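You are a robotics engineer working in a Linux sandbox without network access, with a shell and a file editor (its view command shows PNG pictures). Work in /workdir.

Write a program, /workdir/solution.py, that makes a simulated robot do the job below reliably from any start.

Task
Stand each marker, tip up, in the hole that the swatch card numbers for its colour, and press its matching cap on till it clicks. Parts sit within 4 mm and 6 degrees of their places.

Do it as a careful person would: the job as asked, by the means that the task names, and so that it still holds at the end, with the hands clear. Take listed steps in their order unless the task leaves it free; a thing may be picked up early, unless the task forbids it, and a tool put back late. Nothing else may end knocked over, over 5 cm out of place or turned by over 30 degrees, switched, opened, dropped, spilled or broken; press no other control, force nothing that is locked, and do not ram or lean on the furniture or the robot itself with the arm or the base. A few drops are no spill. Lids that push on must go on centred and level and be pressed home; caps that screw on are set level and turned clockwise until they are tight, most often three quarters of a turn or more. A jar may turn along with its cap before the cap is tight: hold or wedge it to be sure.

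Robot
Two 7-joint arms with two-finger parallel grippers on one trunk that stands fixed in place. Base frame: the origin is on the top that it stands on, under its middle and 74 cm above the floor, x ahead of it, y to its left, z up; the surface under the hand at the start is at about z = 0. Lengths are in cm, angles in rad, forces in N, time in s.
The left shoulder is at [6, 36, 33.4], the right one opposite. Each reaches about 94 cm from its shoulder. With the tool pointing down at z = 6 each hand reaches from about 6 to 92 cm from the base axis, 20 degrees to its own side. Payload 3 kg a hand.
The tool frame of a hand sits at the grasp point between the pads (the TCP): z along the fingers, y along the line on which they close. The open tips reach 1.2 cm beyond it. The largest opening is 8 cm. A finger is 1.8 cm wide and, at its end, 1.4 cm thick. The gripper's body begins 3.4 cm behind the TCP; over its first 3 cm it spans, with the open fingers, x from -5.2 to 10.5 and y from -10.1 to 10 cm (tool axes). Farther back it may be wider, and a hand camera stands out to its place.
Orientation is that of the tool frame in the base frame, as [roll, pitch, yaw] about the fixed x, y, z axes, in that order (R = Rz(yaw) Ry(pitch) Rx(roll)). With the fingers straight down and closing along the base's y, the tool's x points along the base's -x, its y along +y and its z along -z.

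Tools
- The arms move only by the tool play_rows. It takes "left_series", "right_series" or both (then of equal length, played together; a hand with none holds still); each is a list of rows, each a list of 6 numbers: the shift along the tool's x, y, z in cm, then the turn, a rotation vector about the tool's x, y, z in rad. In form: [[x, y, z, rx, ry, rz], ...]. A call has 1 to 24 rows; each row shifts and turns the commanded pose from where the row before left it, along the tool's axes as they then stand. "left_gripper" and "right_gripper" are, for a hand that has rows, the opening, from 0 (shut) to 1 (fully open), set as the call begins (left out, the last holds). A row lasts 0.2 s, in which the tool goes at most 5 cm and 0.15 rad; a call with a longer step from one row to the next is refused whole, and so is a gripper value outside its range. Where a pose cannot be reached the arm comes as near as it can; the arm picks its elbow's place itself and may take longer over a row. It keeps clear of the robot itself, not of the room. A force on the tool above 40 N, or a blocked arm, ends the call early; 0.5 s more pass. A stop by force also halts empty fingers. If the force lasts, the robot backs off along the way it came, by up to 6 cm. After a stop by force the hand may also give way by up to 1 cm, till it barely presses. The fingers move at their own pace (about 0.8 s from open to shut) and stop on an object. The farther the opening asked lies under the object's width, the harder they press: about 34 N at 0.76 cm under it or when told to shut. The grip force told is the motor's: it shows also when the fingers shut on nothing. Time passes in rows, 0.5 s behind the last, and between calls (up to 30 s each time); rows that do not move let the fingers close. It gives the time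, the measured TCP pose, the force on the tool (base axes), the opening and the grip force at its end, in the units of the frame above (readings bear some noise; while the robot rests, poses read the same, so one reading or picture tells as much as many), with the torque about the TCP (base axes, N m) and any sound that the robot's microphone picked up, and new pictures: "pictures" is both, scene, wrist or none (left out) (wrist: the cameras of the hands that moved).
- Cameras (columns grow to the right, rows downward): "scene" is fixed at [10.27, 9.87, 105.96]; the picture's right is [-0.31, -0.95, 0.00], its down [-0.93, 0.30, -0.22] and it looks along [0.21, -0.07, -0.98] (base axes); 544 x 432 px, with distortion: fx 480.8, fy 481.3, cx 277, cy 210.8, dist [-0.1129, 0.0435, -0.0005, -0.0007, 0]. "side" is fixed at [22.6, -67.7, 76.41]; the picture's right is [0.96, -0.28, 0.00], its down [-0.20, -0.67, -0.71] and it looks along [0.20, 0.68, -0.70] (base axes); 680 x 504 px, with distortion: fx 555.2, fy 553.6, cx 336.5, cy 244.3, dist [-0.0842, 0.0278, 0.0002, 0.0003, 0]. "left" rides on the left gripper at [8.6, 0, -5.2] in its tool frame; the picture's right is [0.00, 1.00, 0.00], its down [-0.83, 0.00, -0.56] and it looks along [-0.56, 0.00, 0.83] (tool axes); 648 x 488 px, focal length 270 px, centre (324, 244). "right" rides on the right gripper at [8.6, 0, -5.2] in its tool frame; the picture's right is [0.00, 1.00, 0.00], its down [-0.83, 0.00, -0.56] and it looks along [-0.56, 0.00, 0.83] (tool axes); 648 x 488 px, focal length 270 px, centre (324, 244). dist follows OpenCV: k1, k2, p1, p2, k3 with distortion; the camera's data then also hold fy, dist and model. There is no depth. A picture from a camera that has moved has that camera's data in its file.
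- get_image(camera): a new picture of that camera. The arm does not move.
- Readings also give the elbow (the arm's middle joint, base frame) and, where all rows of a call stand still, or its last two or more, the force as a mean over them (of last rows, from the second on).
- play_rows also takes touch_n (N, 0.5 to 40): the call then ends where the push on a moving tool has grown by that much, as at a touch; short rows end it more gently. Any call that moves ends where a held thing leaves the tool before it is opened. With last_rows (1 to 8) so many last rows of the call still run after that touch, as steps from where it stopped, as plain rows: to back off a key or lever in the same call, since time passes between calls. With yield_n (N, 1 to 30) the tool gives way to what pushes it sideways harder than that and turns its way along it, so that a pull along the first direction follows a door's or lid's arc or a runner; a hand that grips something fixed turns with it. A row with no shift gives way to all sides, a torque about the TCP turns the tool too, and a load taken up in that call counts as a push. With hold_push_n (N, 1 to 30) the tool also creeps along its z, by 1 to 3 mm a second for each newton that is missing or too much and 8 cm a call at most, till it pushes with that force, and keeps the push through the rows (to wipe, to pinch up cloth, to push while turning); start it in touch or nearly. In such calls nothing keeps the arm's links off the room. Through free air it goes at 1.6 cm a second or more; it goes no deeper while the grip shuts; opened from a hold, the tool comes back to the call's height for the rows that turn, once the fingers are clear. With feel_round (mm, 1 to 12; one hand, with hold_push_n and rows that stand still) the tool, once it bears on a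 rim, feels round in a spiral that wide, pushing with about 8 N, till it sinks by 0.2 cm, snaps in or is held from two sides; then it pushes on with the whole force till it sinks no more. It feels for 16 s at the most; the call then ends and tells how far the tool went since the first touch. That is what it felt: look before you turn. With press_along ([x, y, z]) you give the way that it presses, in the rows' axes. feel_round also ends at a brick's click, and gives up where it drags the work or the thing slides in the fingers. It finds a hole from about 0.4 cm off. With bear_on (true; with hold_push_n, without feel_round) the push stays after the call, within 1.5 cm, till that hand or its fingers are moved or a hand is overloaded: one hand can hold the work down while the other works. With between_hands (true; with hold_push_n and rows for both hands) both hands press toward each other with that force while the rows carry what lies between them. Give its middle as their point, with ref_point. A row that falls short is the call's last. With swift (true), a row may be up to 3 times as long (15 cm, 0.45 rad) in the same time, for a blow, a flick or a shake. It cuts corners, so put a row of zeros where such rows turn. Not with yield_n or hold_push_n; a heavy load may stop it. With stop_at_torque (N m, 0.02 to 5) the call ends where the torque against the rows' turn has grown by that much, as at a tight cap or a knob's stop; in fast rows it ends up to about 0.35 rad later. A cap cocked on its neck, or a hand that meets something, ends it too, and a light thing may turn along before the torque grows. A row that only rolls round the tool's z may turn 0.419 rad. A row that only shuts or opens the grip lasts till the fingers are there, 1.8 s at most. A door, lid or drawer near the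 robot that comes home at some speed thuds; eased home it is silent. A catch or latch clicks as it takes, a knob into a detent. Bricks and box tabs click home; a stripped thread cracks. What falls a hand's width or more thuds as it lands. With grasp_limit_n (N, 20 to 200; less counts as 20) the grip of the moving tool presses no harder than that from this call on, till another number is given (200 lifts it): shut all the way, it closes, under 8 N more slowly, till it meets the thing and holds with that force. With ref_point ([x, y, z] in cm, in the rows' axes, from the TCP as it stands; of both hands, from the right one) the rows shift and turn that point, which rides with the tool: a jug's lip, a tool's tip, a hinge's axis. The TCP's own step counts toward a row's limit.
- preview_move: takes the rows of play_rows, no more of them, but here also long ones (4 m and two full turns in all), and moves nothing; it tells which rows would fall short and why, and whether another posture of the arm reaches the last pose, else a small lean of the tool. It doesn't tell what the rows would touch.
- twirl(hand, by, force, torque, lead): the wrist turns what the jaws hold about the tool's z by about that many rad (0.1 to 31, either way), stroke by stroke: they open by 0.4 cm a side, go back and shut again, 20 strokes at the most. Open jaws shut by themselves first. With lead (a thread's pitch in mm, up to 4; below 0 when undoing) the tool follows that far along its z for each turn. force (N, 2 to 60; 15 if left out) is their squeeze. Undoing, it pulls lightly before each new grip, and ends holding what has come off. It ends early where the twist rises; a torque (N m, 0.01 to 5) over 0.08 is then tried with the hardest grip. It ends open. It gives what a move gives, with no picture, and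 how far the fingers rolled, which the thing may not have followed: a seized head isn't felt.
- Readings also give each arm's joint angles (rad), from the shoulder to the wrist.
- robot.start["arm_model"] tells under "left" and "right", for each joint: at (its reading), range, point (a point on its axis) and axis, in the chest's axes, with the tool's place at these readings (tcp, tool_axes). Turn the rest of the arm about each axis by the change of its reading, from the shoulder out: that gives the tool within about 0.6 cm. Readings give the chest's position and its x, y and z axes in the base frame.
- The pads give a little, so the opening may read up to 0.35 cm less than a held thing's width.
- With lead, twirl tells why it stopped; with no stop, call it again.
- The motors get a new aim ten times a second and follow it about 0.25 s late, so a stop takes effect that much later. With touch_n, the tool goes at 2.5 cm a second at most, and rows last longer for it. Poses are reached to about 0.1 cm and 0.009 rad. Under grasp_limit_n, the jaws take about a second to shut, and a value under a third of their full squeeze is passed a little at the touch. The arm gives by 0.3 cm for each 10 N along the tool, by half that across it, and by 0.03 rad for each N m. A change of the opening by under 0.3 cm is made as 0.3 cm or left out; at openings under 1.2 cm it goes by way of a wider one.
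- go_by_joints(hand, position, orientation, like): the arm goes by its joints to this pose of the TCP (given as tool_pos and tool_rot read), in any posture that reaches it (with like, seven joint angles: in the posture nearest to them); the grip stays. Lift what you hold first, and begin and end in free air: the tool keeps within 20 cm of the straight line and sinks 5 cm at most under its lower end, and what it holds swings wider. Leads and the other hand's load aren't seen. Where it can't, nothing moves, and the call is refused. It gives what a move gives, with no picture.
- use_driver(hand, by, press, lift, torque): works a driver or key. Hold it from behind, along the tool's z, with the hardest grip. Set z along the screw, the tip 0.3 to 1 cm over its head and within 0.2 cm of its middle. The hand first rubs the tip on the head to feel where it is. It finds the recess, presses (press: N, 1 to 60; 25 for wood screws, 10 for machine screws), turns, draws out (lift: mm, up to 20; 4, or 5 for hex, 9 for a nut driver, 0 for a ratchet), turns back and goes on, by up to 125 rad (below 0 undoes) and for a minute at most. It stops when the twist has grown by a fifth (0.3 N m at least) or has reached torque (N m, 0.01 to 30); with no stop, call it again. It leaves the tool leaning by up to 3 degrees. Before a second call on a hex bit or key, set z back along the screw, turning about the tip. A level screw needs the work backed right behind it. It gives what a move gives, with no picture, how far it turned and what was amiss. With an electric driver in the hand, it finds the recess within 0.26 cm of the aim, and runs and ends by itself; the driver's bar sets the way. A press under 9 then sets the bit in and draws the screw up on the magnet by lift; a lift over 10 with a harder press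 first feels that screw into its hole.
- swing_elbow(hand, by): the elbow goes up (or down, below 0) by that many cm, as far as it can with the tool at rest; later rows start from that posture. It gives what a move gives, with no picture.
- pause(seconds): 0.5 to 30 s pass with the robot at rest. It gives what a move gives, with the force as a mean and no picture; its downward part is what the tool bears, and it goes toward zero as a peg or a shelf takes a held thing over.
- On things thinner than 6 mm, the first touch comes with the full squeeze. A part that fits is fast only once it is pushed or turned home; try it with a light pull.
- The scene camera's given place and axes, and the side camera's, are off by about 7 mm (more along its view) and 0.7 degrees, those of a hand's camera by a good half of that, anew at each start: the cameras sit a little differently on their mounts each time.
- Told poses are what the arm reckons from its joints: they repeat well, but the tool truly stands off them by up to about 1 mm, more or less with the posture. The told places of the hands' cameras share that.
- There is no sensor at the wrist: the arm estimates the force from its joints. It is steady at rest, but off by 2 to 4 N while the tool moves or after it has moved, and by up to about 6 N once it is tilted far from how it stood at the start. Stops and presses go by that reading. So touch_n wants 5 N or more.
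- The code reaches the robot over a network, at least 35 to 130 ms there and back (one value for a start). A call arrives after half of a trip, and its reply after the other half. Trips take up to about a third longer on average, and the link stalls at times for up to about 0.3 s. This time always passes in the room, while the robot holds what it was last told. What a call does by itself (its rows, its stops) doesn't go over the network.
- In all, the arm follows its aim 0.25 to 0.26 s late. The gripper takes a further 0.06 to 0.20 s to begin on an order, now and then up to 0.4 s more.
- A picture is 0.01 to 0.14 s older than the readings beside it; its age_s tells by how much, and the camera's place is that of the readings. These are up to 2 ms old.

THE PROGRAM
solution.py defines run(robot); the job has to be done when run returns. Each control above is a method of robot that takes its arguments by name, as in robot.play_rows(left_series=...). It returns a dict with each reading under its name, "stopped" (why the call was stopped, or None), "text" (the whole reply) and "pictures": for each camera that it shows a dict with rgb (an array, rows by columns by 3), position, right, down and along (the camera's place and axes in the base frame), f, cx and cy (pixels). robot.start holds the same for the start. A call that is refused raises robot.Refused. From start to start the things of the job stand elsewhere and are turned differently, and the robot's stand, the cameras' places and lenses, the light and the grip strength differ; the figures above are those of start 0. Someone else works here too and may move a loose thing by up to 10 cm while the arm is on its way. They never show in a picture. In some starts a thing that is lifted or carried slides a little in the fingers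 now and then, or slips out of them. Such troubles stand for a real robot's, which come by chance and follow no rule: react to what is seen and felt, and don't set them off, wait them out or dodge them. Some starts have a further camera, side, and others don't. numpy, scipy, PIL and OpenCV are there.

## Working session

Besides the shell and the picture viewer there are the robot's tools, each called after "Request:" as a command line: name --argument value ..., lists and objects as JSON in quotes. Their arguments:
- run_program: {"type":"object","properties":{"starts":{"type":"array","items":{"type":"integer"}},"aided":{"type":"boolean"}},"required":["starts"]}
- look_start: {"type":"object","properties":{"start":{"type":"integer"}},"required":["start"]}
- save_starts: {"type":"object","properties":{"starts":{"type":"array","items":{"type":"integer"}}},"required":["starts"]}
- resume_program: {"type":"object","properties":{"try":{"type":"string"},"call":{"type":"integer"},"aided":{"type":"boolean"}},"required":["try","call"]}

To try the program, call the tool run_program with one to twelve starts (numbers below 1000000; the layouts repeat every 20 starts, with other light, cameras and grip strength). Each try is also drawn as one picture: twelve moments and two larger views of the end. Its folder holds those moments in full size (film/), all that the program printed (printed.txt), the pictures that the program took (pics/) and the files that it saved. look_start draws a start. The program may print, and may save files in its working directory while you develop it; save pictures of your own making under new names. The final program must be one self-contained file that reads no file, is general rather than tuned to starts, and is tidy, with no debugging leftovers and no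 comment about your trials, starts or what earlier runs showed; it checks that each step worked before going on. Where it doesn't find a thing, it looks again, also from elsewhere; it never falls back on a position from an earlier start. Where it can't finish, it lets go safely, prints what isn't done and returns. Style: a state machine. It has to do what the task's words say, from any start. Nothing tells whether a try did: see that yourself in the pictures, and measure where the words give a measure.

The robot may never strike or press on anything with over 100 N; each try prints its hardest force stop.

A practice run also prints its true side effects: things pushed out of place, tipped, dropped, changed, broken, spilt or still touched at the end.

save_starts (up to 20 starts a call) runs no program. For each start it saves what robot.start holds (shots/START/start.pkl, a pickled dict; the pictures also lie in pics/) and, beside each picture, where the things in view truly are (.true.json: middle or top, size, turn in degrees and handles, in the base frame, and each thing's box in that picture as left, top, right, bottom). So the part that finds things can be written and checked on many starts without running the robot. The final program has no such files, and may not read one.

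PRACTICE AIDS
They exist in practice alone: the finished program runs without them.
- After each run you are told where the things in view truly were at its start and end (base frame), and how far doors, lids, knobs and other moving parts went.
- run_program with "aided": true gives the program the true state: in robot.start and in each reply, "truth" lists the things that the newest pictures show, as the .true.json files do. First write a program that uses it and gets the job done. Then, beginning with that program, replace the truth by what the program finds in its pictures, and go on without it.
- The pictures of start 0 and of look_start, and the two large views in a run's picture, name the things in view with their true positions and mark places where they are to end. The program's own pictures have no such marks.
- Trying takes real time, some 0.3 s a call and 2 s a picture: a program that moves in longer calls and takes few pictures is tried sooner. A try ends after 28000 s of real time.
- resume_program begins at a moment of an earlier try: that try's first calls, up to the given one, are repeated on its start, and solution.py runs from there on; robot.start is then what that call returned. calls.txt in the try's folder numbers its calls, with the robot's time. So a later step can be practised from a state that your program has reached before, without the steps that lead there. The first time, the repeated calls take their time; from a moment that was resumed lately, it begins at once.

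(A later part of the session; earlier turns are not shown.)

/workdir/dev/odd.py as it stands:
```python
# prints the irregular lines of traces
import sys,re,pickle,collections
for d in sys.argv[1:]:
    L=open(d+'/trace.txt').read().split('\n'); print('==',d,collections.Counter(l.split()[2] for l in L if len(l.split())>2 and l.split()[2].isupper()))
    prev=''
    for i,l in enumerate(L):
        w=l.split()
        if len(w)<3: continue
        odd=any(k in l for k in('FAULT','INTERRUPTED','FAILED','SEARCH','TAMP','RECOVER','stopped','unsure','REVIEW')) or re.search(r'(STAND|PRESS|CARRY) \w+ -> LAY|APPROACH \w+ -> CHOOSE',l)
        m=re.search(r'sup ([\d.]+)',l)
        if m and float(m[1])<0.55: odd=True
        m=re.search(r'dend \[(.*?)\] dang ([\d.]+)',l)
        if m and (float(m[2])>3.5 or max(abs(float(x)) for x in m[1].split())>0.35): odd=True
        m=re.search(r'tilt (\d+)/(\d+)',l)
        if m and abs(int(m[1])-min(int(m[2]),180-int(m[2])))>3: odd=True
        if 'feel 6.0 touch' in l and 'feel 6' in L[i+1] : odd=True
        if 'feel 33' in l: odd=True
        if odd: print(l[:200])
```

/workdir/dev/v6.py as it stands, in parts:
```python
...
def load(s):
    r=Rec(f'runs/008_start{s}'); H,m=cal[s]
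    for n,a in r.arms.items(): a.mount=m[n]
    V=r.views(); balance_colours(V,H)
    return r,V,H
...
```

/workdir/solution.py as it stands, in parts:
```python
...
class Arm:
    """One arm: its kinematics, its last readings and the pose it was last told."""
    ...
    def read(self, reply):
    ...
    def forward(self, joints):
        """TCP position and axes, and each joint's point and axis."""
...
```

Request:
run_program --starts '[67,76,79]' --aided true

```text
start 67: the program ran to its end; ended at 1063 s after 628 calls; force stops 0; side effects: none; picture: runs/014_start67/film.png
truly, at the start (base frame, cm): broad marker middle [31.6, 9.5, 2.5], turned 90.0 degrees; broad marker middle [31.7, -26.0, 2.5], turned 90.0 degrees; broad marker middle [31.7, -35.0, 2.5], turned 90.0 degrees; broad marker middle [31.6, 18.5, 2.5], turned 90.0 degrees; broad marker middle [31.7, -30.5, 2.5], turned 90.0 degrees; broad marker middle [31.6, 5.0, 2.5], turned 90.0 degrees; broad marker middle [31.7, -39.5, 2.5], turned 90.0 degrees; broad marker middle [31.6, 14.0, 2.5], turned 90.0 degrees; marker cap middle [51.8, -12.1, 1.8], turned 20.0 degrees; marker cap middle [51.6, 20.2, 1.8], turned -38.0 degrees; marker cap middle [50.4, 1.8, 1.8], turned 2.0 degrees; marker cap middle [53.6, -43.7, 1.4], turned -62.0 degrees; marker cap middle [46.7, 2.1, 1.8], turned 92.0 degrees; marker cap middle [42.1, -16.5, 1.8], turned 126.0 degrees; marker cap middle [47.7, -37.4, 1.8], turned -62.0 degrees; marker cap middle [45.5, -11.2, 1.8], turned -96.0 degrees
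truly, at the end (base frame, cm): broad marker middle [34.7, -3.5, 8.9], turned -91.0 degrees; broad marker middle [34.5, -8.2, 8.9], turned -90.0 degrees; broad marker middle [34.5, -13.0, 8.9], turned -90.0 degrees; broad marker middle [34.6, -17.8, 8.9], turned -89.0 degrees; broad marker middle [29.7, -3.4, 8.9], turned -90.0 degrees; broad marker middle [29.6, -8.3, 8.9], turned -89.0 degrees; broad marker middle [29.5, -13.0, 8.9], turned -90.0 degrees; broad marker middle [29.6, -17.8, 8.9], turned -90.0 degrees; marker cap middle [34.7, -3.5, 14.8], turned 15.0 degrees; marker cap middle [34.5, -8.2, 14.8], turned 15.0 degrees; marker cap middle [34.5, -13.0, 14.8], turned -45.0 degrees; marker cap middle [34.6, -17.8, 14.8], turned 103.0 degrees; marker cap middle [29.7, -3.4, 14.8], turned 14.0 degrees; marker cap middle [29.6, -8.3, 14.8], turned 15.0 degrees; marker cap middle [29.5, -13.0, 14.8], turned 15.0 degrees; marker cap middle [29.6, -17.8, 14.8], turned 15.0 degrees
calls 629 wall 1964 cpu 104

start 76: the program ran to its end; ended at 922 s after 531 calls; force stops 0; side effects: none; picture: runs/014_start76/film.png
truly, at the start (base frame, cm): broad marker middle [26.6, 19.5, 2.5], turned 90.0 degrees; broad marker middle [26.6, -16.0, 2.5], turned 90.0 degrees; broad marker middle [26.6, -25.0, 2.5], turned 90.0 degrees; broad marker middle [26.6, 28.5, 2.5], turned 90.0 degrees; broad marker middle [26.6, -20.5, 2.5], turned 90.0 degrees; broad marker middle [26.6, 15.0, 2.5], turned 90.0 degrees; broad marker middle [26.6, -29.5, 2.5], turned 90.0 degrees; broad marker middle [26.6, 24.0, 2.5], turned 90.0 degrees; marker cap middle [45.0, -1.6, 1.8], turned 102.0 degrees; marker cap middle [45.8, 33.6, 1.8], turned -146.0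 degrees; marker cap middle [42.6, 19.8, 1.8], turned 74.0 degrees; marker cap middle [46.2, -30.5, 1.8], turned 76.0 degrees; marker cap middle [39.5, 35.8, 0.7], turned 111.0 degrees; marker cap middle [46.7, 24.6, 1.8], turned -98.0 degrees; marker cap middle [45.1, 7.5, 1.8], turned 126.0 degrees; marker cap middle [41.3, 3.7, 1.8], turned 130.0 degrees
truly, at the end (base frame, cm): broad marker middle [29.8, 6.7, 8.9], turned -90.0 degrees; broad marker middle [29.7, 1.9, 8.9], turned -90.0 degrees; broad marker middle [29.7, -2.9, 8.9], turned -89.0 degrees; broad marker middle [29.7, -7.7, 8.9], turned -91.0 degrees; broad marker middle [24.7, 6.7, 8.9], turned -90.0 degrees; broad marker middle [24.7, 1.9, 8.9], turned -90.0 degrees; broad marker middle [24.7, -2.9, 8.9], turned -90.0 degrees; broad marker middle [24.6, -7.7, 8.9], turned -90.0 degrees; marker cap middle [29.8, 6.7, 14.8], turned 15.0 degrees; marker cap middle [29.7, 1.9, 14.8], turned 15.0 degrees; marker cap middle [29.7, -2.9, 14.8], turned 14.0 degrees; marker cap middle [29.7, -7.6, 14.8], turned 14.0 degrees; marker cap middle [24.7, 6.7, 14.8], turned -106.0 degrees; marker cap middle [24.7, 1.9, 14.8], turned 45.0 degrees; marker cap middle [24.7, -2.9, 14.8], turned 15.0 degrees; marker cap middle [24.6, -7.7, 14.8], turned 14.0 degrees
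calls 532 wall 1753 cpu 90

start 79: the program ran to its end; ended at 1127 s after 627 calls; force stops 0; side effects: none; picture: runs/014_start79/film.png
truly, at the start (base frame, cm): broad marker middle [31.6, 14.5, 2.5], turned 90.0 degrees; broad marker middle [31.6, -21.0, 2.5], turned 90.0 degrees; broad marker middle [31.6, -30.0, 2.5], turned 90.0 degrees; broad marker middle [31.6, 23.5, 2.5], turned 90.0 degrees; broad marker middle [31.6, -25.5, 2.5], turned 90.0 degrees; broad marker middle [31.6, 10.0, 2.5], turned 90.0 degrees; broad marker middle [31.6, -34.5, 2.5], turned 90.0 degrees; broad marker middle [31.6, 19.0, 2.5], turned 90.0 degrees; marker cap middle [46.3, 4.4, 1.8], turned 176.0 degrees; marker cap middle [50.2, 13.1, 1.8], turned -167.0 degrees; marker cap middle [29.6, 30.7, 0.7], turned 109.0 degrees; marker cap middle [53.4, -33.8, 1.4], turned -68.0 degrees; marker cap middle [39.8, 0.2, 1.8], turned 119.0 degrees; marker cap middle [35.0, 27.2, 1.8], turned -172.0 degrees; marker cap middle [45.8, -26.2, 1.8], turned 123.0 degrees; marker cap middle [50.4, 6.6, 1.8], turned 57.0 degrees
truly, at the end (base frame, cm): broad marker middle [34.6, 1.8, 8.9], turned -90.0 degrees; broad marker middle [34.7, -3.2, 8.9], turned -122.0 degrees; broad marker middle [34.7, -7.9, 8.9], turned -95.0 degrees; broad marker middle [34.6, -12.8, 8.9], turned -90.0 degrees; broad marker middle [29.7, 1.7, 8.9], turned -90.0 degrees; broad marker middle [29.7, -3.1, 8.9], turned -89.0 degrees; broad marker middle [29.7, -7.9, 8.9], turned -82.0 degrees; broad marker middle [29.7, -12.7, 8.9], turned -90.0 degrees; marker cap middle [34.6, 1.7, 14.8], turned 15.0 degrees; marker cap middle [34.7, -3.2, 14.8], turned 15.0 degrees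; marker cap middle [34.7, -7.9, 14.8], turned -126.0 degrees; marker cap middle [34.6, -12.8, 14.8], turned 79.0 degrees; marker cap middle [29.7, 1.7, 14.8], turned 15.0 degrees; marker cap middle [29.7, -3.1, 14.8], turned 15.0 degrees; marker cap middle [29.7, -7.9, 14.8], turned 15.0 degrees; marker cap middle [29.7, -12.7, 14.8], turned 13.0 degrees
calls 628 wall 2057 cpu 105
```

```bash
cd /workdir && python3 dev/odd.py runs/014_start{67,76,79} | cut -c1-190; echo; grep -n -A3 -E "CHOOSE cred" runs/014_start67/trace.txt | cut -c1-170
```

```text
== runs/014_start67 Counter({'CHOOSE': 29, 'APPROACH': 26, 'PICK': 23, 'CARRY': 16, 'CONFIRM': 16, 'STAND': 8, 'PRESS': 8, 'SEARCH': 6, 'LAY_DOWN': 5, 'SURVEY': 1, 'REVIEW': 1})
  60    77 SURVEY - -> CHOOSE unsure ['mred', 'mblue', 'cviolet'] worst [ 32.2  -10.44   5.29] cpu 63
  60    77 CHOOSE mred -> SEARCH  cpu 0
  71   123 SEARCH mred -> CHOOSE sure True flat True at [31.67  5.08  2.51] err [0.07 0.08 0.01] tilt 90/90 cpu 5
  71   123 CHOOSE mblue -> SEARCH  cpu 0
  88   150 SEARCH mblue -> CHOOSE sure True flat True at [ 31.67 -25.94   2.51] err [-0.03  0.06  0.01] tilt 90/90 cpu 5
 129   228     feel 6.0 touch left [ 0.01 -0.04  3.99] F [-1.8  0.9 -3.5]  
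 186   323     fit_standing mviolet sup 0.53 end [ 29.7  -17.66   1.79] top [ 29.7  -17.66  16.09] err [0.   0.04 0.04] tilt 0/0
 497   848     fit_resting cgreen sup 0.14 moved [-0.21 -1.21  0.  ] like 0.00 err [ 0.26  1.71 -0.01] tilt 90/90
 497   848 APPROACH cgreen -> SEARCH  cpu 0
 502   855 SEARCH cgreen -> CHOOSE sure True flat True at [ 43.01 -33.84   1.79] err [ 0.01 -0.04 -0.01] tilt 90/90 cpu 1
 519   886 APPROACH cgreen -> CHOOSE  cpu 0
 528   903 PICK cgreen -> SEARCH w 2.92  cpu 0
 533   908 SEARCH cgreen -> CHOOSE sure True flat True at [ 43.03 -31.81   1.79] err [ 0.03 -0.01 -0.01] tilt 90/90 cpu 1
 540   920 PICK cgreen -> SEARCH w 2.47  cpu 0
 545   926 SEARCH cgreen -> CHOOSE sure True flat True at [ 43.04 -31.81   1.79] err [ 0.04 -0.01 -0.01] tilt 90/90 cpu 1
 577   982     fit_standing mgreen sup 0.50 end [ 34.7  -12.8    1.83] top [ 34.67 -12.98  16.13] err [0.08 0.11 0.08] tilt 1/0
 590  1005     fit_resting cyellow sup 0.10 moved [-1.08  1.32 -0.  ] like 0.00 err [-3.68  4.78  0.64] tilt 70/90
 590  1005 APPROACH cyellow -> SEARCH  cpu 0
 595  1011 SEARCH cyellow -> CHOOSE sure True flat True at [ 56.63 -47.42   0.69] err [ 0.03 -0.02 -0.01] tilt 90/90 cpu 1
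 615  1042 CHOOSE cyellow -> REVIEW  cpu 0
 622  1055 REVIEW cyellow -> DONE  cpu 1
== runs/014_start76 Counter({'CHOOSE': 23, 'APPROACH': 21, 'PICK': 19, 'CARRY': 16, 'CONFIRM': 16, 'STAND': 8, 'PRESS': 8, 'LAY_DOWN': 3, 'SURVEY': 1, 'SEARCH': 1, 'REVIEW': 1})
  70    91 SURVEY - -> CHOOSE unsure ['mblue', 'cviolet'] worst [27.21 -0.51  5.26] cpu 52
  70    91 CHOOSE mblue -> SEARCH  cpu 0
  81   140 SEARCH mblue -> CHOOSE sure True flat True at [ 26.7  -16.02   2.48] err [ 0.1  -0.02 -0.02] tilt 90/90 cpu 7
 159   290     fit_standing mviolet sup 0.52 end [24.71 -7.71  1.76] top [24.63 -7.62 16.06] err [-0.03  0.04  0.01] tilt 0/0
 252   448 APPROACH cred -> CHOOSE  cpu 0
 290   511 APPROACH corange -> CHOOSE  cpu 0
 448   786     fit_standing mgreen sup 0.42 end [29.7  -2.92  1.68] top [29.71 -2.82 15.98] err [-0.09  0.03 -0.07] tilt 0/0
 486   852     fit_resting cblue sup 0.79 moved [-0.03 -0.08  0.  ] like 0.97 err [-0.01 -0.09 -0.07] tilt 86/90
 522   908 CHOOSE cblue -> REVIEW  cpu 0
 527   914 REVIEW cblue -> DONE  cpu 0
== runs/014_start79 Counter({'CHOOSE': 31, 'APPROACH': 28, 'PICK': 23, 'CARRY': 16, 'CONFIRM': 16, 'STAND': 8, 'PRESS': 8, 'LAY_DOWN': 6, 'SEARCH': 4, 'PLAY': 3, 'RECOVER': 3, 'SURVEY': 1, '
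  62    82 SURVEY - -> CHOOSE unsure ['mred', 'mblue'] worst [32.2  -5.54  5.26] cpu 54
  62    82 CHOOSE mred -> SEARCH  cpu 0
  73   130 SEARCH mred -> CHOOSE sure True flat True at [31.66  9.98  2.49] err [ 0.06 -0.02 -0.01] tilt 90/90 cpu 4
  73   130 CHOOSE mblue -> SEARCH  cpu 0
  89   158 SEARCH mblue -> CHOOSE sure True flat True at [ 31.7  -20.98   2.48] err [ 0.1   0.02 -0.02] tilt 90/90 cpu 5
 216   393     PLAY FAILED left None (45.0,-26.8,36.0 az33 t32) at (44.4,-18.7,36.0 az42 t28) F [0.8 1.9 1.3] w 2.33
 216   393 APPROACH cpink INTERRUPTED [(None, '(44.4,-18.7,36.0 az42 t28)', 2.33), (None, '(40.0,-46.0,36.0 az250 t0)', 2.29)] self.travel(arm, grasp.pose.raised(HOVER), grasp.opening)
 217   395 RECOVER cpink -> CHOOSE  cpu 0
 218   397     PLAY FAILED left None (45.0,-26.8,36.0 az23 t32) at (44.4,-18.9,36.0 az42 t28) F [-0.1  0.7  0.8] w 2.83
 218   397 APPROACH cpink INTERRUPTED [(None, '(44.4,-18.9,36.0 az42 t28)', 2.83), (None, '(40.0,-46.0,36.0 az250 t0)', 2.29)] self.travel(arm, grasp.pose.raised(HOVER), grasp.opening)
 218   397 RECOVER cpink -> CHOOSE  cpu 0
 219   398     PLAY FAILED left None (45.0,-26.8,20.0 az43 t32) at (44.4,-18.9,36.0 az42 t28) F [-0.1  0.6  0.8] w 2.83
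 219   398 APPROACH cpink INTERRUPTED [(None, '(44.4,-18.9,36.0 az42 t28)', 2.83), (None, '(40.0,-46.0,36.0 az250 t0)', 2.29)] self.travel(arm, grasp.pose.raised(HOVER), grasp.opening)
 219   398 RECOVER cpink -> CHOOSE  cpu 0
 246   440     fit_resting corange sup 0.62 moved [-0.06 -0.93 -0.  ] like 0.45 err [ 0.04 -0.22  0.48] tilt 61/90
 246   440 APPROACH corange -> CHOOSE  cpu 0
 248   443     fit_resting corange sup 0.51 moved [-0.52  0.36 -0.  ] like 0.51 err [-0.37 -0.04  0.48] tilt 61/90
 248   443 APPROACH corange -> SEARCH  cpu 0
 253   452 SEARCH corange -> CHOOSE sure True flat True at [39.77  0.18  1.76] err [-0.03 -0.02 -0.04] tilt 90/90 cpu 1
 299   531 PICK cpink -> SEARCH w 2.40  cpu 0
 310   551 SEARCH cpink -> CHOOSE sure True flat True at [ 45.71 -26.22   1.76] err [ 0.01 -0.02 -0.04] tilt 90/90 cpu 1
 613  1104     fit_standing mgreen sup 0.53 end [34.7  -7.92  1.74] top [34.7  -7.93 16.04] err [-0.1  -0.02 -0.01] tilt 0/0
 620  1116 CHOOSE cgreen -> REVIEW  cpu 0
 623  1120 REVIEW cgreen -> DONE  cpu 0

107: 286   488 CHOOSE cred -> APPROACH right (42.0,-16.4,2.8 az216 t32) open 2.5 st 2.3 RELAY cpu 1
108- 292   500     fit_resting cred sup 1.00 moved [ 0.04 -0.05 -0.  ] like 0.99 err [-0.01  0.03 -0.01] tilt 90/90
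109- 292   500 APPROACH cred -> PICK  cpu 0
110- 294   504     feel 6.0 free left [-0.03 -0.03  0.  ] F [-2.6 -0.8 -2.1]  
--
114: 303   520 CHOOSE cred -> APPROACH right (40.5,-41.1,2.7 az135 t32) open 2.5 st 3.3  cpu 0
115- 307   528     fit_resting cred sup 0.96 moved [-0.   -0.04  0.  ] like 1.00 err [-0.04 -0.04 -0.01] tilt 90/90
116- 307   528 APPROACH cred -> PICK  cpu 0
117- 309   532     feel 6.0 free left [-0.02  0.02 -0.03] F [-1.9  2.6 -1.1]  
```

```bash
cd /workdir && awk '$1>=502 && $1<=560' runs/014_start67/trace.txt | cut -c1-150; echo; awk '$1>=207 && $1<=330' runs/014_start79/trace.txt | grep -E "CHOOSE|PICK|feel|PLAY|LAY" | grep -v -E "APPROACH \w+ -> PICK" | cut -c1-150; python3 - <<'E'
import pickle
L=pickle.load(open('/workdir/runs/014_start79/log.pkl','rb'))
for i in (215,216,218): print(i,L[i][0],L[i][2]['text'][:1100],'\n')
E
```

```text
 502   855 SEARCH cgreen -> CHOOSE sure True flat True at [ 43.01 -33.84   1.79] err [ 0.01 -0.04 -0.01] tilt 90/90 cpu 1
 502   855 CHOOSE cgreen -> APPROACH right (42.0,-33.8,2.7 az356 t-15) open 2.5 st 1.2 RELAY cpu 0
 506   864     fit_resting cgreen sup 1.00 moved [0.03 0.09 0.  ] like 0.69 err [ 0.04  0.03 -0.  ] tilt 90/90
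 506   864 APPROACH cgreen -> PICK  cpu 0
 508   868     feel 6.0 free left [0.03 0.01 0.01] F [-2.3 -0.2 -1.3]  
 510   871 PICK cgreen -> LAY_DOWN w 1.31  cpu 0
 513   875     feel 6.0 touch left [ 0.02 -0.02  1.13] F [-1.3 -0.2 -2.4]  
 515   878 LAY_DOWN cgreen -> CHOOSE w 2.30  cpu 0
 515   878 CHOOSE cgreen -> APPROACH right (44.4,-30.8,2.7 az180 t38) open 2.5 st 3.3  cpu 0
 519   886     fit_resting cgreen sup 0.98 moved [-0.18 -0.82  0.  ] like 0.97 err [ 0.   -0.02 -0.01] tilt 90/90
 519   886 APPROACH cgreen -> CHOOSE  cpu 0
 519   886 CHOOSE cgreen -> APPROACH right (43.8,-31.6,2.7 az150 t32) open 2.9 st 2.8  cpu 0
 523   890     fit_resting cgreen sup 1.00 moved [-0.01 -0.01  0.  ] like 0.98 err [-0.01 -0.03 -0.01] tilt 90/90
 523   890 APPROACH cgreen -> PICK  cpu 0
 525   894     feel 6.0 free left [-0.    0.05  0.  ] F [-0.3  2.7 -2.8]  
 528   903 PICK cgreen -> SEARCH w 2.92  cpu 0
 533   908 SEARCH cgreen -> CHOOSE sure True flat True at [ 43.03 -31.81   1.79] err [ 0.03 -0.01 -0.01] tilt 90/90 cpu 1
 533   908 CHOOSE cgreen -> APPROACH right (43.5,-32.1,2.7 az151 t32) open 2.5 st 2.8  cpu 0
 536   914     fit_resting cgreen sup 0.96 moved [-0.   -0.02  0.  ] like 0.99 err [ 0.02 -0.03 -0.01] tilt 90/90
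 536   914 APPROACH cgreen -> PICK  cpu 0
 538   918     feel 6.0 touch left [ 0.12 -0.02  0.85] F [-0.9 -1.6 -0.9]  
 540   920 PICK cgreen -> SEARCH w 2.47  cpu 0
 545   926 SEARCH cgreen -> CHOOSE sure True flat True at [ 43.04 -31.81   1.79] err [ 0.04 -0.01 -0.01] tilt 90/90 cpu 1
 545   926 CHOOSE cgreen -> APPROACH left (43.0,-31.8,2.4 az61 t0) open 5.8 st 2.3 RELAY cpu 1
 553   940     fit_resting cgreen sup 0.96 moved [ 0.02 -0.02  0.  ] like 0.98 err [ 0.07 -0.01 -0.01] tilt 90/90
 553   940 APPROACH cgreen -> PICK  cpu 0
 555   944     feel 6.0 free left [ 0.02 -0.06 -0.01] F [1.4 0.4 1.3]  
 557   947 PICK cgreen -> LAY_DOWN w 4.55  cpu 0

 207   376     feel 20 touch left [0.14 0.04 1.48] F [-1.2  0.2  1.4] click 
 210   378 CONFIRM cviolet -> CHOOSE  cpu 0
 210   378 CHOOSE cpink -> APPROACH left (45.0,-26.8,2.7 az33 t32) open 2.5 st 3.3  cpu 0
 216   393     PLAY FAILED left None (45.0,-26.8,36.0 az33 t32) at (44.4,-18.7,36.0 az42 t28) F [0.8 1.9 1.3] w 2.33
 217   395 RECOVER cpink -> CHOOSE  cpu 0
 217   395 CHOOSE cpink -> APPROACH left (45.0,-26.8,2.7 az23 t32) open 2.9 st 3.3  cpu 0
 218   397     PLAY FAILED left None (45.0,-26.8,36.0 az23 t32) at (44.4,-18.9,36.0 az42 t28) F [-0.1  0.7  0.8] w 2.83
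 218   397 RECOVER cpink -> CHOOSE  cpu 0
 218   397 CHOOSE cpink -> APPROACH left (45.0,-26.8,2.7 az43 t32) open 2.9 st 3.3  cpu 0
 219   398     PLAY FAILED left None (45.0,-26.8,20.0 az43 t32) at (44.4,-18.9,36.0 az42 t28) F [-0.1  0.6  0.8] w 2.83
 219   398 RECOVER cpink -> CHOOSE  cpu 0
 219   398 CHOOSE cred -> APPROACH left (35.0,26.7,2.7 az88 t38) open 2.9 st 2.8  cpu 1
 224   409     feel 6.0 free left [ 0.08  0.   -0.02] F [1.2 2.2 2.1]  
 226   412 PICK cred -> CARRY w 1.29  cpu 0
 238   429     feel 6.0 free left [-0.01  0.01 -0.07] F [-0.8  3.8  0.5]  
 239   430     feel 6.0 free left [ 0.02  0.02 -0.05] F [-0.3  2.4  2.5]  
 240   434     feel 20 touch left [ 0.04 -0.09  1.55] F [0.3 1.9 1.1] click 
 243   436 CONFIRM cred -> CHOOSE  cpu 0
 243   436 CHOOSE corange -> APPROACH left (40.4,0.7,2.9 az11 t-29) open 2.5 st 2.3 RELAY cpu 1
 246   440 APPROACH corange -> CHOOSE  cpu 0
 246   440 CHOOSE corange -> APPROACH left (40.1,0.2,2.9 az41 t-29) open 2.5 st 2.3 RELAY cpu 1
 253   452 SEARCH corange -> CHOOSE sure True flat True at [39.77  0.18  1.76] err [-0.03 -0.02 -0.04] tilt 90/90 cpu 1
 253   452 CHOOSE corange -> APPROACH left (39.8,0.2,2.6 az29 t-15) open 2.5 st 2.3 RELAY cpu 2
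 259   468     feel 6.0 free left [ 0.03  0.02 -0.02] F [0.1 2.3 1.4]  
 261   470 PICK corange -> LAY_DOWN w 1.29  cpu 0
 265   479     feel 6.0 free left [0.05 0.02 0.  ] F [-1.   2.4 -0.1]  
 267   482 LAY_DOWN corange -> CHOOSE w 2.29  cpu 1
 267   482 CHOOSE corange -> APPROACH left (41.0,21.1,2.7 az90 t32) open 2.5 st 3.3  cpu 0
 274   492     feel 6.0 free left [-0.03  0.02 -0.04] F [0.2 1.8 2.6]  
 276   495 PICK corange -> CARRY w 1.30  cpu 0
 286   511     feel 6.0 free left [-0.02  0.    0.07] F [-2.1  0.6 -0.1]  
 287   512     feel 6.0 free left [-0.06 -0.03 -0.01] F [-1.3  2.4  1.8]  
 288   515     feel 20 touch left [ 0.1  -0.03  1.6 ] F [-1.5  1.   2.3] click 
 291   518 CONFIRM corange -> CHOOSE  cpu 0
 291   518 CHOOSE cpink -> APPROACH left (45.8,-26.2,2.4 az33 t-0) open 2.5 st 2.3 RELAY cpu 1
 297   528     feel 6.0 touch left [0.23 0.08 0.48] F [ 2.8  1.3 -0.3]  
 299   531 PICK cpink -> SEARCH w 2.40  cpu 0
 310   551 SEARCH cpink -> CHOOSE sure True flat True at [ 45.71 -26.22   1.76] err [ 0.01 -0.02 -0.04] tilt 90/90 cpu 1
 310   551 CHOOSE cpink -> APPROACH left (45.7,-26.2,2.4 az123 t0) open 5.8 st 2.3 RELAY cpu 1
 322   573     feel 6.0 free left [0.04 0.02 0.02] F [0.1 2.1 1.1]  
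 324   576 PICK cpink -> LAY_DOWN w 4.54  cpu 0
 329   586     feel 6.0 free left [-0.04 -0.06  0.04] F [-0.5  0.8  2. ]  
215 go_by_joints t: 390.7
left_tool_pos: [42.52, 7.36, 36.01]
left_tool_rot: [3.14, -0.274, 1.255]
left_contact_force: [0.6, 0.6, 0.9]
left_moment: [-0.17, 0.13, -0.01]
left_width: 2.33
left_gripper_force: 0.0
left_joint angles: [0.754, -0.206, 0.005, 2.217, -0.26, 1.26, -1.031]
left_elbow: [7.21, 34.9, 66.01]
right_tool_pos: [39.97, -45.97, 36.01]
right_tool_rot: [3.138, -0.002, -1.918]
right_contact_force: [-1.0, 0.2, -3.1]
right_moment: [-0.08, -0.13, 0.24]
right_width: 2.29
right_gripper_force: 0.0
right_joint angles: [-0.276, -0.63, -0.007, 2.594, -0.005, 1.182, -1.504]
right_elbow: [-5.5, -32.82, 63.8]
chest position: [0.0, 0.01, 33.4]
chest axes: [[1.0, 0.0, 0.0], [0.0, 1.0, 0.0], [0.0, 0.0, 1.0]] 

216 play_rows t: 393.4
left_tool_pos: [44.35, -18.71, 35.99]
left_tool_rot: [-3.14, -0.494, 0.734]
left_contact_force: [0.8, 1.9, 1.3]
left_moment: [-0.25, 0.09, -0.05]
left_width: 2.33
left_gripper_force: 0.0
left_joint angles: [0.948, 0.449, 0.19, 1.407, -0.557, 1.471, -1.173]
left_elbow: [17.0, 18.1, 58.4]
left hand out of reach, approached as far as the arm can: row 7 (row 7: the arm would meet the other arm; short by 0.4 cm and 0.0 rad)
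right_tool_pos: [40.01, -45.96, 36.01]
right_tool_rot: [3.138, -0.002, -1.918]
right_contact_force: [0.0, 0.2, -2.9]
right_moment: [0.05, -0.12, 0.13]
right_width: 2.29
right_gripper_force: 0.0
right_joint angles: [-0.276, -0.63, -0.007, 2.592, -0.005, 1.182, -1.503]
right_elbow: [-5.5, -32.82, 63.8]
left joints allow a turn about the tool's z of: [2.443, -3.316]
chest position: [0.0, 0.01, 33.4]
chest axes: [[1.0, 0.0, 0.0], [0.0, 1.0, 0.0], [0.0, 0.0, 1.0]] 

218 play_rows t: 397.0
left_tool_pos: [44.35, -18.92, 36.0]
left_tool_rot: [-3.138, -0.494, 0.726]
left_contact_force: [-0.1, 0.7, 0.8]
left_moment: [-0.02, 0.0, -0.02]
left_width: 2.83
left_gripper_force: 0.0
left_joint angles: [1.07, 0.445, 0.033, 1.407, -0.494, 1.447, -1.213]
left_elbow: [15.9, 17.4, 58.41]
left hand out of reach, approached as far as the arm can: row 1 (row 1: the arm would meet the other arm; short by 2.5 cm and 0.105 rad)
right_tool_pos: [40.0, -45.96, 36.01]
right_tool_rot: [3.138, -0.002, -1.918]
right_contact_force: [-0.1, 0.1, -3.0]
right_moment: [0.06, -0.13, 0.13]
right_width: 2.29
right_gripper_force: 0.0
right_joint angles: [-0.276, -0.63, -0.007, 2.592, -0.005, 1.182, -1.504]
right_elbow: [-5.5, -32.82, 63.8]
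left joints allow a turn about the tool's z of: [2.443, -3.316]
chest position: [0.0, 0.01, 33.4]
chest axes: [[1.0, 0.0, 0.0], [0.0, 1.0, 0.0], [0.0, 0.0, 1.0]] 
```

```bash
cd /workdir && export OMP_NUM_THREADS=1 && cat > dev/o1.py <<'E'
import glob,pickle
exec(open('/workdir/solution.py').read().split('# ---- practice only')[0])
np.set_printoptions(precision=1,suppress=True,linewidth=200)
class R: pass
def skel(a,j):
    pos,rot,P,A=a.forward(np.array(j)); L=[(P[3],P[5]),(P[5],P[6]),(P[6],pos)]
    return np.concatenate([np.linspace(x,y,12) for x,y in L])
rows=[]
for f in sorted(glob.glob('/workdir/runs/01[0-4]_*/log.pkl')):
    L=pickle.load(open(f,'rb')); r=R(); r.start=L[0][2]; A=[Arm(r,'left'),Arm(r,'right')]; best=(99,)
    for i,(n,k,rep) in enumerate(L):
        met='other arm' in str(rep.get('text',''))+str(rep.get('refused',''))
        if 'left_joint angles' not in rep:
            if met: print(f[14:25],i,rep.get('refused'))
            continue
        S=[skel(a,rep[a.name+'_joint angles']) for a in A]; D=np.linalg.norm(S[0][:,None]-S[1],axis=-1); d=D.min(); w=np.unravel_index(D.argmin(),D.shape)
        if met: print(f[14:25],i,'MET %.1f'%d,w,rep['left_tool_pos'],rep['right_tool_pos'])
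        elif d<best[0] and n=='play_rows': best=(round(float(d),1),i,tuple(map(int,w)),rep['left_tool_pos'],rep['right_tool_pos'])
    rows.append((best,f[14:25]))
for b in sorted(rows)[:8]: print(b)
E
python3 dev/o1.py
```

```text
012_start2/ 129 MET 34.3 (np.int64(14), np.int64(5)) [22.44, -17.59, 22.4] [40.02, -46.02, 36.01]
012_start2/ 130 MET 34.2 (np.int64(14), np.int64(5)) [22.46, -17.56, 22.71] [40.02, -46.01, 36.01]
012_start2/ 132 MET 34.2 (np.int64(14), np.int64(5)) [22.46, -17.56, 22.69] [40.02, -46.01, 36.01]
012_start2/ 133 MET 34.2 (np.int64(14), np.int64(5)) [22.46, -17.59, 22.85] [40.02, -46.01, 36.01]
012_start2/ 189 MET 26.6 (np.int64(13), np.int64(5)) [21.59, -20.41, 27.76] [40.0, -46.01, 35.97]
012_start2/ 190 MET 27.6 (np.int64(15), np.int64(5)) [21.59, -20.45, 27.79] [40.0, -46.0, 35.97]
012_start2/ 191 MET 26.3 (np.int64(13), np.int64(5)) [21.56, -20.42, 27.79] [40.0, -46.01, 35.97]
012_start25 469 MET 22.7 (np.int64(3), np.int64(13)) [40.03, 45.98, 36.0] [19.52, 18.22, 35.31]
012_start25 471 MET 26.8 (np.int64(4), np.int64(14)) [40.03, 45.98, 36.0] [19.46, 18.18, 29.47]
012_start25 524 MET 29.5 (np.int64(5), np.int64(19)) [40.06, 46.04, 36.04] [18.21, 18.67, 29.19]
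012_start25 526 MET 29.4 (np.int64(5), np.int64(19)) [40.06, 46.04, 36.04] [18.25, 18.7, 29.21]
012_start25 688 MET 22.7 (np.int64(3), np.int64(13)) [39.98, 46.01, 35.99] [19.49, 18.18, 35.43]
012_start25 691 MET 26.8 (np.int64(4), np.int64(14)) [39.98, 46.01, 35.98] [19.49, 18.16, 29.53]
012_start25 693 MET 28.0 (np.int64(5), np.int64(17)) [39.99, 46.01, 35.98] [18.83, 18.42, 29.57]
012_start25 695 MET 28.1 (np.int64(5), np.int64(17)) [39.98, 46.01, 35.98] [18.81, 18.42, 29.56]
012_start25 697 MET 28.1 (np.int64(5), np.int64(17)) [39.98, 46.01, 35.98] [18.82, 18.42, 29.56]
012_start25 730 MET 22.7 (np.int64(3), np.int64(13)) [39.98, 45.92, 36.02] [19.51, 18.22, 35.37]
012_start25 732 MET 26.8 (np.int64(4), np.int64(14)) [39.98, 45.92, 36.02] [19.5, 18.16, 29.47]
012_start25 733 MET 27.8 (np.int64(5), np.int64(17)) [39.98, 45.91, 36.02] [18.85, 18.4, 29.58]
012_start25 734 MET 27.8 (np.int64(5), np.int64(17)) [39.98, 45.91, 36.02] [18.85, 18.4, 29.57]
012_start56 633 MET 24.5 (np.int64(9), np.int64(11)) [40.02, 46.03, 36.05] [40.2, 10.41, 36.02]
012_start56 845 MET 24.7 (np.int64(9), np.int64(11)) [39.98, 46.03, 36.0] [40.38, 10.77, 35.88]
012_start9/ 560 MET 17.3 (np.int64(15), np.int64(11)) [40.06, 45.99, 35.98] [34.87, 21.1, 26.91]
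012_start9/ 561 MET 17.7 (np.int64(15), np.int64(11)) [40.06, 45.99, 35.98] [34.84, 20.86, 26.88]
012_start9/ 574 MET 17.4 (np.int64(15), np.int64(11)) [40.06, 45.99, 35.98] [34.72, 21.11, 26.84]
012_start9/ 575 MET 18.0 (np.int64(15), np.int64(11)) [40.06, 46.0, 35.98] [34.69, 20.89, 26.83]
012_start9/ 588 MET 17.2 (np.int64(15), np.int64(11)) [40.06, 45.99, 35.98] [34.97, 21.14, 26.85]
012_start9/ 589 MET 17.8 (np.int64(15), np.int64(11)) [40.06, 45.99, 35.98] [34.87, 20.89, 26.87]
012_start9/ 602 MET 17.2 (np.int64(15), np.int64(11)) [40.06, 45.99, 35.98] [34.86, 21.14, 26.88]
012_start9/ 603 MET 17.6 (np.int64(15), np.int64(11)) [40.06, 46.0, 35.98] [34.82, 20.95, 26.85]
012_start9/ 713 MET 25.4 (np.int64(11), np.int64(9)) [35.38, -12.66, 35.91] [40.05, -46.09, 36.04]
012_start9/ 818 MET 17.3 (np.int64(15), np.int64(11)) [40.01, 45.98, 36.08] [34.77, 21.05, 27.04]
012_start9/ 819 MET 17.6 (np.int64(15), np.int64(11)) [40.01, 45.98, 36.09] [34.72, 20.98, 27.08]
012_start9/ 832 MET 17.2 (np.int64(15), np.int64(11)) [40.01, 45.98, 36.08] [34.85, 21.15, 27.07]
012_start9/ 833 MET 17.6 (np.int64(15), np.int64(11)) [40.01, 45.98, 36.09] [34.8, 20.95, 27.04]
012_start9/ 846 MET 17.2 (np.int64(15), np.int64(11)) [40.01, 45.98, 36.08] [34.78, 21.12, 27.05]
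012_start9/ 847 MET 17.7 (np.int64(15), np.int64(11)) [40.01, 45.99, 36.09] [34.74, 20.93, 27.09]
012_start9/ 860 MET 17.3 (np.int64(15), np.int64(11)) [40.01, 45.98, 36.08] [34.59, 21.07, 26.98]
012_start9/ 861 MET 17.6 (np.int64(15), np.int64(11)) [40.01, 45.98, 36.09] [34.67, 20.84, 27.04]
012_start9/ 874 MET 17.3 (np.int64(15), np.int64(11)) [40.01, 45.98, 36.08] [34.94, 21.04, 26.99]
012_start9/ 875 MET 17.7 (np.int64(15), np.int64(11)) [40.01, 45.98, 36.09] [34.86, 20.86, 27.03]
012_start9/ 959 MET 17.2 (np.int64(15), np.int64(11)) [39.97, 46.03, 36.0] [34.8, 21.16, 26.82]
012_start9/ 960 MET 17.5 (np.int64(15), np.int64(11)) [39.96, 46.04, 36.0] [34.84, 21.01, 26.89]
012_start9/ 973 MET 17.3 (np.int64(15), np.int64(11)) [39.97, 46.03, 36.0] [34.95, 21.0, 26.84]
012_start9/ 974 MET 17.6 (np.int64(15), np.int64(11)) [39.97, 46.04, 36.0] [34.91, 20.91, 26.92]
012_start9/ 987 MET 17.3 (np.int64(15), np.int64(11)) [39.97, 46.03, 36.0] [34.84, 21.09, 26.9]
012_start9/ 988 MET 17.7 (np.int64(15), np.int64(11)) [39.97, 46.04, 36.0] [34.78, 20.84, 26.82]
012_start9/ 1001 MET 17.3 (np.int64(15), np.int64(11)) [39.97, 46.03, 36.0] [34.79, 21.09, 26.89]
012_start9/ 1002 MET 17.7 (np.int64(15), np.int64(11)) [39.97, 46.03, 36.0] [34.8, 20.88, 26.87]
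012_start9/ 1015 MET 17.1 (np.int64(15), np.int64(11)) [39.97, 46.03, 36.0] [34.79, 21.17, 26.63]
012_start9/ 1016 MET 18.0 (np.int64(15), np.int64(11)) [39.97, 46.03, 36.0] [34.74, 20.9, 26.78]
014_start79 216 MET 23.9 (np.int64(23), np.int64(21)) [44.35, -18.71, 35.99] [40.01, -45.96, 36.01]
014_start79 218 MET 23.8 (np.int64(23), np.int64(21)) [44.35, -18.92, 36.0] [40.0, -45.96, 36.01]
014_start79 219 MET 23.8 (np.int64(23), np.int64(21)) [44.35, -18.92, 36.0] [40.0, -45.96, 36.01]
((15.7, 550, (23, 35), [43.18, -31.81, 19.88], [39.96, -45.93, 36.06]), '014_start67')
((17.2, 989, (15, 11), [39.97, 46.03, 36.0], [34.85, 21.17, 26.81]), '012_start9/')
((17.9, 607, (11, 16), [34.45, -21.72, 25.29], [40.05, -46.01, 36.04]), '011_start21')
((18.6, 233, (15, 35), [43.44, -20.58, 20.04], [39.94, -46.04, 36.02]), '012_start18')
((18.6, 724, (16, 11), [40.01, 46.0, 36.0], [34.9, 20.81, 25.32]), '012_start4/')
((18.7, 592, (16, 11), [39.99, 46.01, 36.01], [34.44, 21.01, 25.12]), '011_start29')
((19.5, 624, (16, 11), [40.0, 46.02, 35.91], [34.88, 19.86, 25.29]), '011_start34')
((19.6, 641, (16, 11), [39.71, 46.03, 36.0], [34.79, 19.75, 25.22]), '012_start34')
```

```bash
cd /workdir && awk '$1>=535 && $1<=592' runs/012_start9/trace.txt | cut -c1-175; echo; awk '$1>=625 && $1<=640' runs/012_start56/trace.txt | cut -c1-175; python3 - <<'E'
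import pickle
L=pickle.load(open('/workdir/runs/012_start9/log.pkl','rb'))
for i in (560,): print(i,L[i][0],[l for l in L[i][2]['text'].split('\n') if 'reach' in l or 'elbow' in l or 'rot' in l])
E
```

```text
 541  1019     fit_resting mgreen sup 0.97 moved [-0.   -0.07  0.  ] like 0.98 err [ 0.02 -0.05  0.03] tilt 90/90
 541  1019 APPROACH mgreen -> PICK  cpu 0
 543  1023     feel 6.0 free left [ 0.05  0.06 -0.02] F [ 0.8  0.  -0.3]  
 545  1025 PICK mgreen -> LAY_DOWN w 1.22  cpu 0
 550  1037     feel 6.0 free left [-0.01 -0.02  0.06] F [ 2.3 -0.2  1. ]  
 552  1040 LAY_DOWN mgreen -> CHOOSE w 2.23  cpu 0
 552  1040 CHOOSE mgreen -> APPROACH right (34.8,21.1,2.7 az270 t40) open 2.8 st 8.4  cpu 12
 555  1054     fit_resting mgreen sup 0.94 moved [ 0.01 -0.04  0.  ] like 0.96 err [0.05 0.03 0.03] tilt 90/90
 555  1054 APPROACH mgreen -> PICK  cpu 0
 557  1058     feel 6.0 free left [ 0.04  0.05 -0.04] F [ 1.1 -0.7  2.4]  
 559  1060 PICK mgreen -> CARRY w 1.24  cpu 0
 561  1063     PLAY FAILED right None (30.7,-2.9,27.6 az360 t-50) at (34.8,20.9,26.9 az270 t39) F [ 0.4 -1.1  1. ] w 1.22
 561  1063 CARRY mgreen INTERRUPTED [(None, '(40.1,46.0,36.0 az110 t-0)', 2.23), (None, '(34.8,20.9,26.9 az270 t39)', 1.22)] self.travel(arm, pose.raised(HOLE_DEPTH + FIRST_LO
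 561  1063 RECOVER mgreen -> LAY_DOWN  cpu 0
 564  1069     feel 6.0 free left [0.07 0.01 0.06] F [ 1.4 -1.   4.4]  
 566  1072 LAY_DOWN mgreen -> CHOOSE w 2.32  cpu 0
 566  1072 CHOOSE mgreen -> APPROACH right (34.9,21.2,2.7 az270 t40) open 2.8 st 8.4  cpu 13
 569  1087     fit_resting mgreen sup 0.96 moved [-0.11 -0.07  0.  ] like 0.97 err [0.03 0.03 0.03] tilt 90/90
 569  1087 APPROACH mgreen -> PICK  cpu 0
 571  1091     feel 6.0 free left [-0.01  0.05 -0.  ] F [1.6 0.7 1.6]  
 573  1093 PICK mgreen -> CARRY w 1.24  cpu 0
 575  1096     PLAY FAILED right None (30.7,-2.9,27.6 az360 t-50) at (34.7,20.9,26.8 az271 t39) F [1.6 0.6 0.5] w 1.24
 575  1096 CARRY mgreen INTERRUPTED [(None, '(40.1,46.0,36.0 az110 t-0)', 2.23), (None, '(34.7,20.9,26.8 az271 t39)', 1.24)] self.travel(arm, pose.raised(HOLE_DEPTH + FIRST_LO
 575  1096 RECOVER mgreen -> LAY_DOWN  cpu 0
 578  1102     feel 6.0 free left [ 0.03 -0.05  0.03] F [0.6 0.1 2.7]  
 580  1105 LAY_DOWN mgreen -> CHOOSE w 2.23  cpu 0
 580  1105 CHOOSE mgreen -> APPROACH right (34.9,21.1,2.7 az270 t40) open 2.8 st 8.4  cpu 13
 583  1120     fit_resting mgreen sup 0.97 moved [ 0.02 -0.03  0.  ] like 0.97 err [0.   0.01 0.03] tilt 90/90
 583  1120 APPROACH mgreen -> PICK  cpu 0
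 585  1124     feel 6.0 free left [0.01 0.03 0.03] F [ 2.  -0.3  1.4]  
 587  1126 PICK mgreen -> CARRY w 1.24  cpu 0
 589  1129     PLAY FAILED right None (30.7,-2.9,27.6 az360 t-50) at (34.9,20.9,26.9 az271 t39) F [0.8 0.1 1.4] w 1.24
 589  1129 CARRY mgreen INTERRUPTED [(None, '(40.1,46.0,36.0 az110 t-0)', 2.23), (None, '(34.9,20.9,26.9 az271 t39)', 1.24)] self.travel(arm, pose.raised(HOLE_DEPTH + FIRST_LO
 589  1129 RECOVER mgreen -> LAY_DOWN  cpu 0
 592  1135     feel 6.0 free left [0.01 0.01 0.03] F [ 2.5 -0.7  2.7]  

 625  1048 SEARCH mgreen -> CHOOSE sure True flat False at [41.33 19.78  3.15] err [11.53 13.08 -5.75] tilt 27/0 cpu 5
 625  1048 CHOOSE mgreen -> APPROACH right (40.3,19.5,5.3 az300 t55) open 2.8 st 9.5 RELAY cpu 1
 633  1066     PLAY FAILED right None (40.3,19.5,36.0 az300 t55) at (40.2,10.4,36.0 az293 t47) F [-0.4  0.3 -1. ] w 2.77
 633  1066 APPROACH mgreen INTERRUPTED [(None, '(40.0,46.0,36.0 az110 t-0)', 8.0), (None, '(40.2,10.4,36.0 az293 t47)', 2.77)] self.travel(arm, grasp.pose.raised(HOVER), grasp
 634  1068 RECOVER mgreen -> CHOOSE  cpu 0
 634  1068 CHOOSE mgreen -> APPROACH left (40.3,19.5,5.3 az270 t45) open 2.8 st 9.5 RELAY cpu 2
560 play_rows ['left_tool_rot: [-3.138, 0.001, 1.918]', 'left_elbow: [-5.51, 33.2, 63.8]', 'right_tool_rot: [3.136, -0.698, -1.573]', 'right_elbow: [17.3, -8.4, 46.58]', 'right hand out of reach, approached as far as the arm can: row 6 (row 6: the arm would meet the other arm; short by 0.8 cm and 0.0 rad)']
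```

```bash
cd /workdir && python3 - <<'E'
import cv2,numpy as np,glob
ims=[]
for s in range(20):
    im=cv2.resize(cv2.imread(glob.glob(f'shots/{s}/pics/*scene.png')[0]),None,fx=.68,fy=.68,interpolation=cv2.INTER_AREA); cv2.putText(im,str(s),(5,22),0,.7,(0,255,255),2); ims.append(im)
cv2.imwrite('dev/m1.png',np.vstack([np.hstack(ims[i:i+5]) for i in range(0,20,5)]))
E
```

```text
(no output)
```

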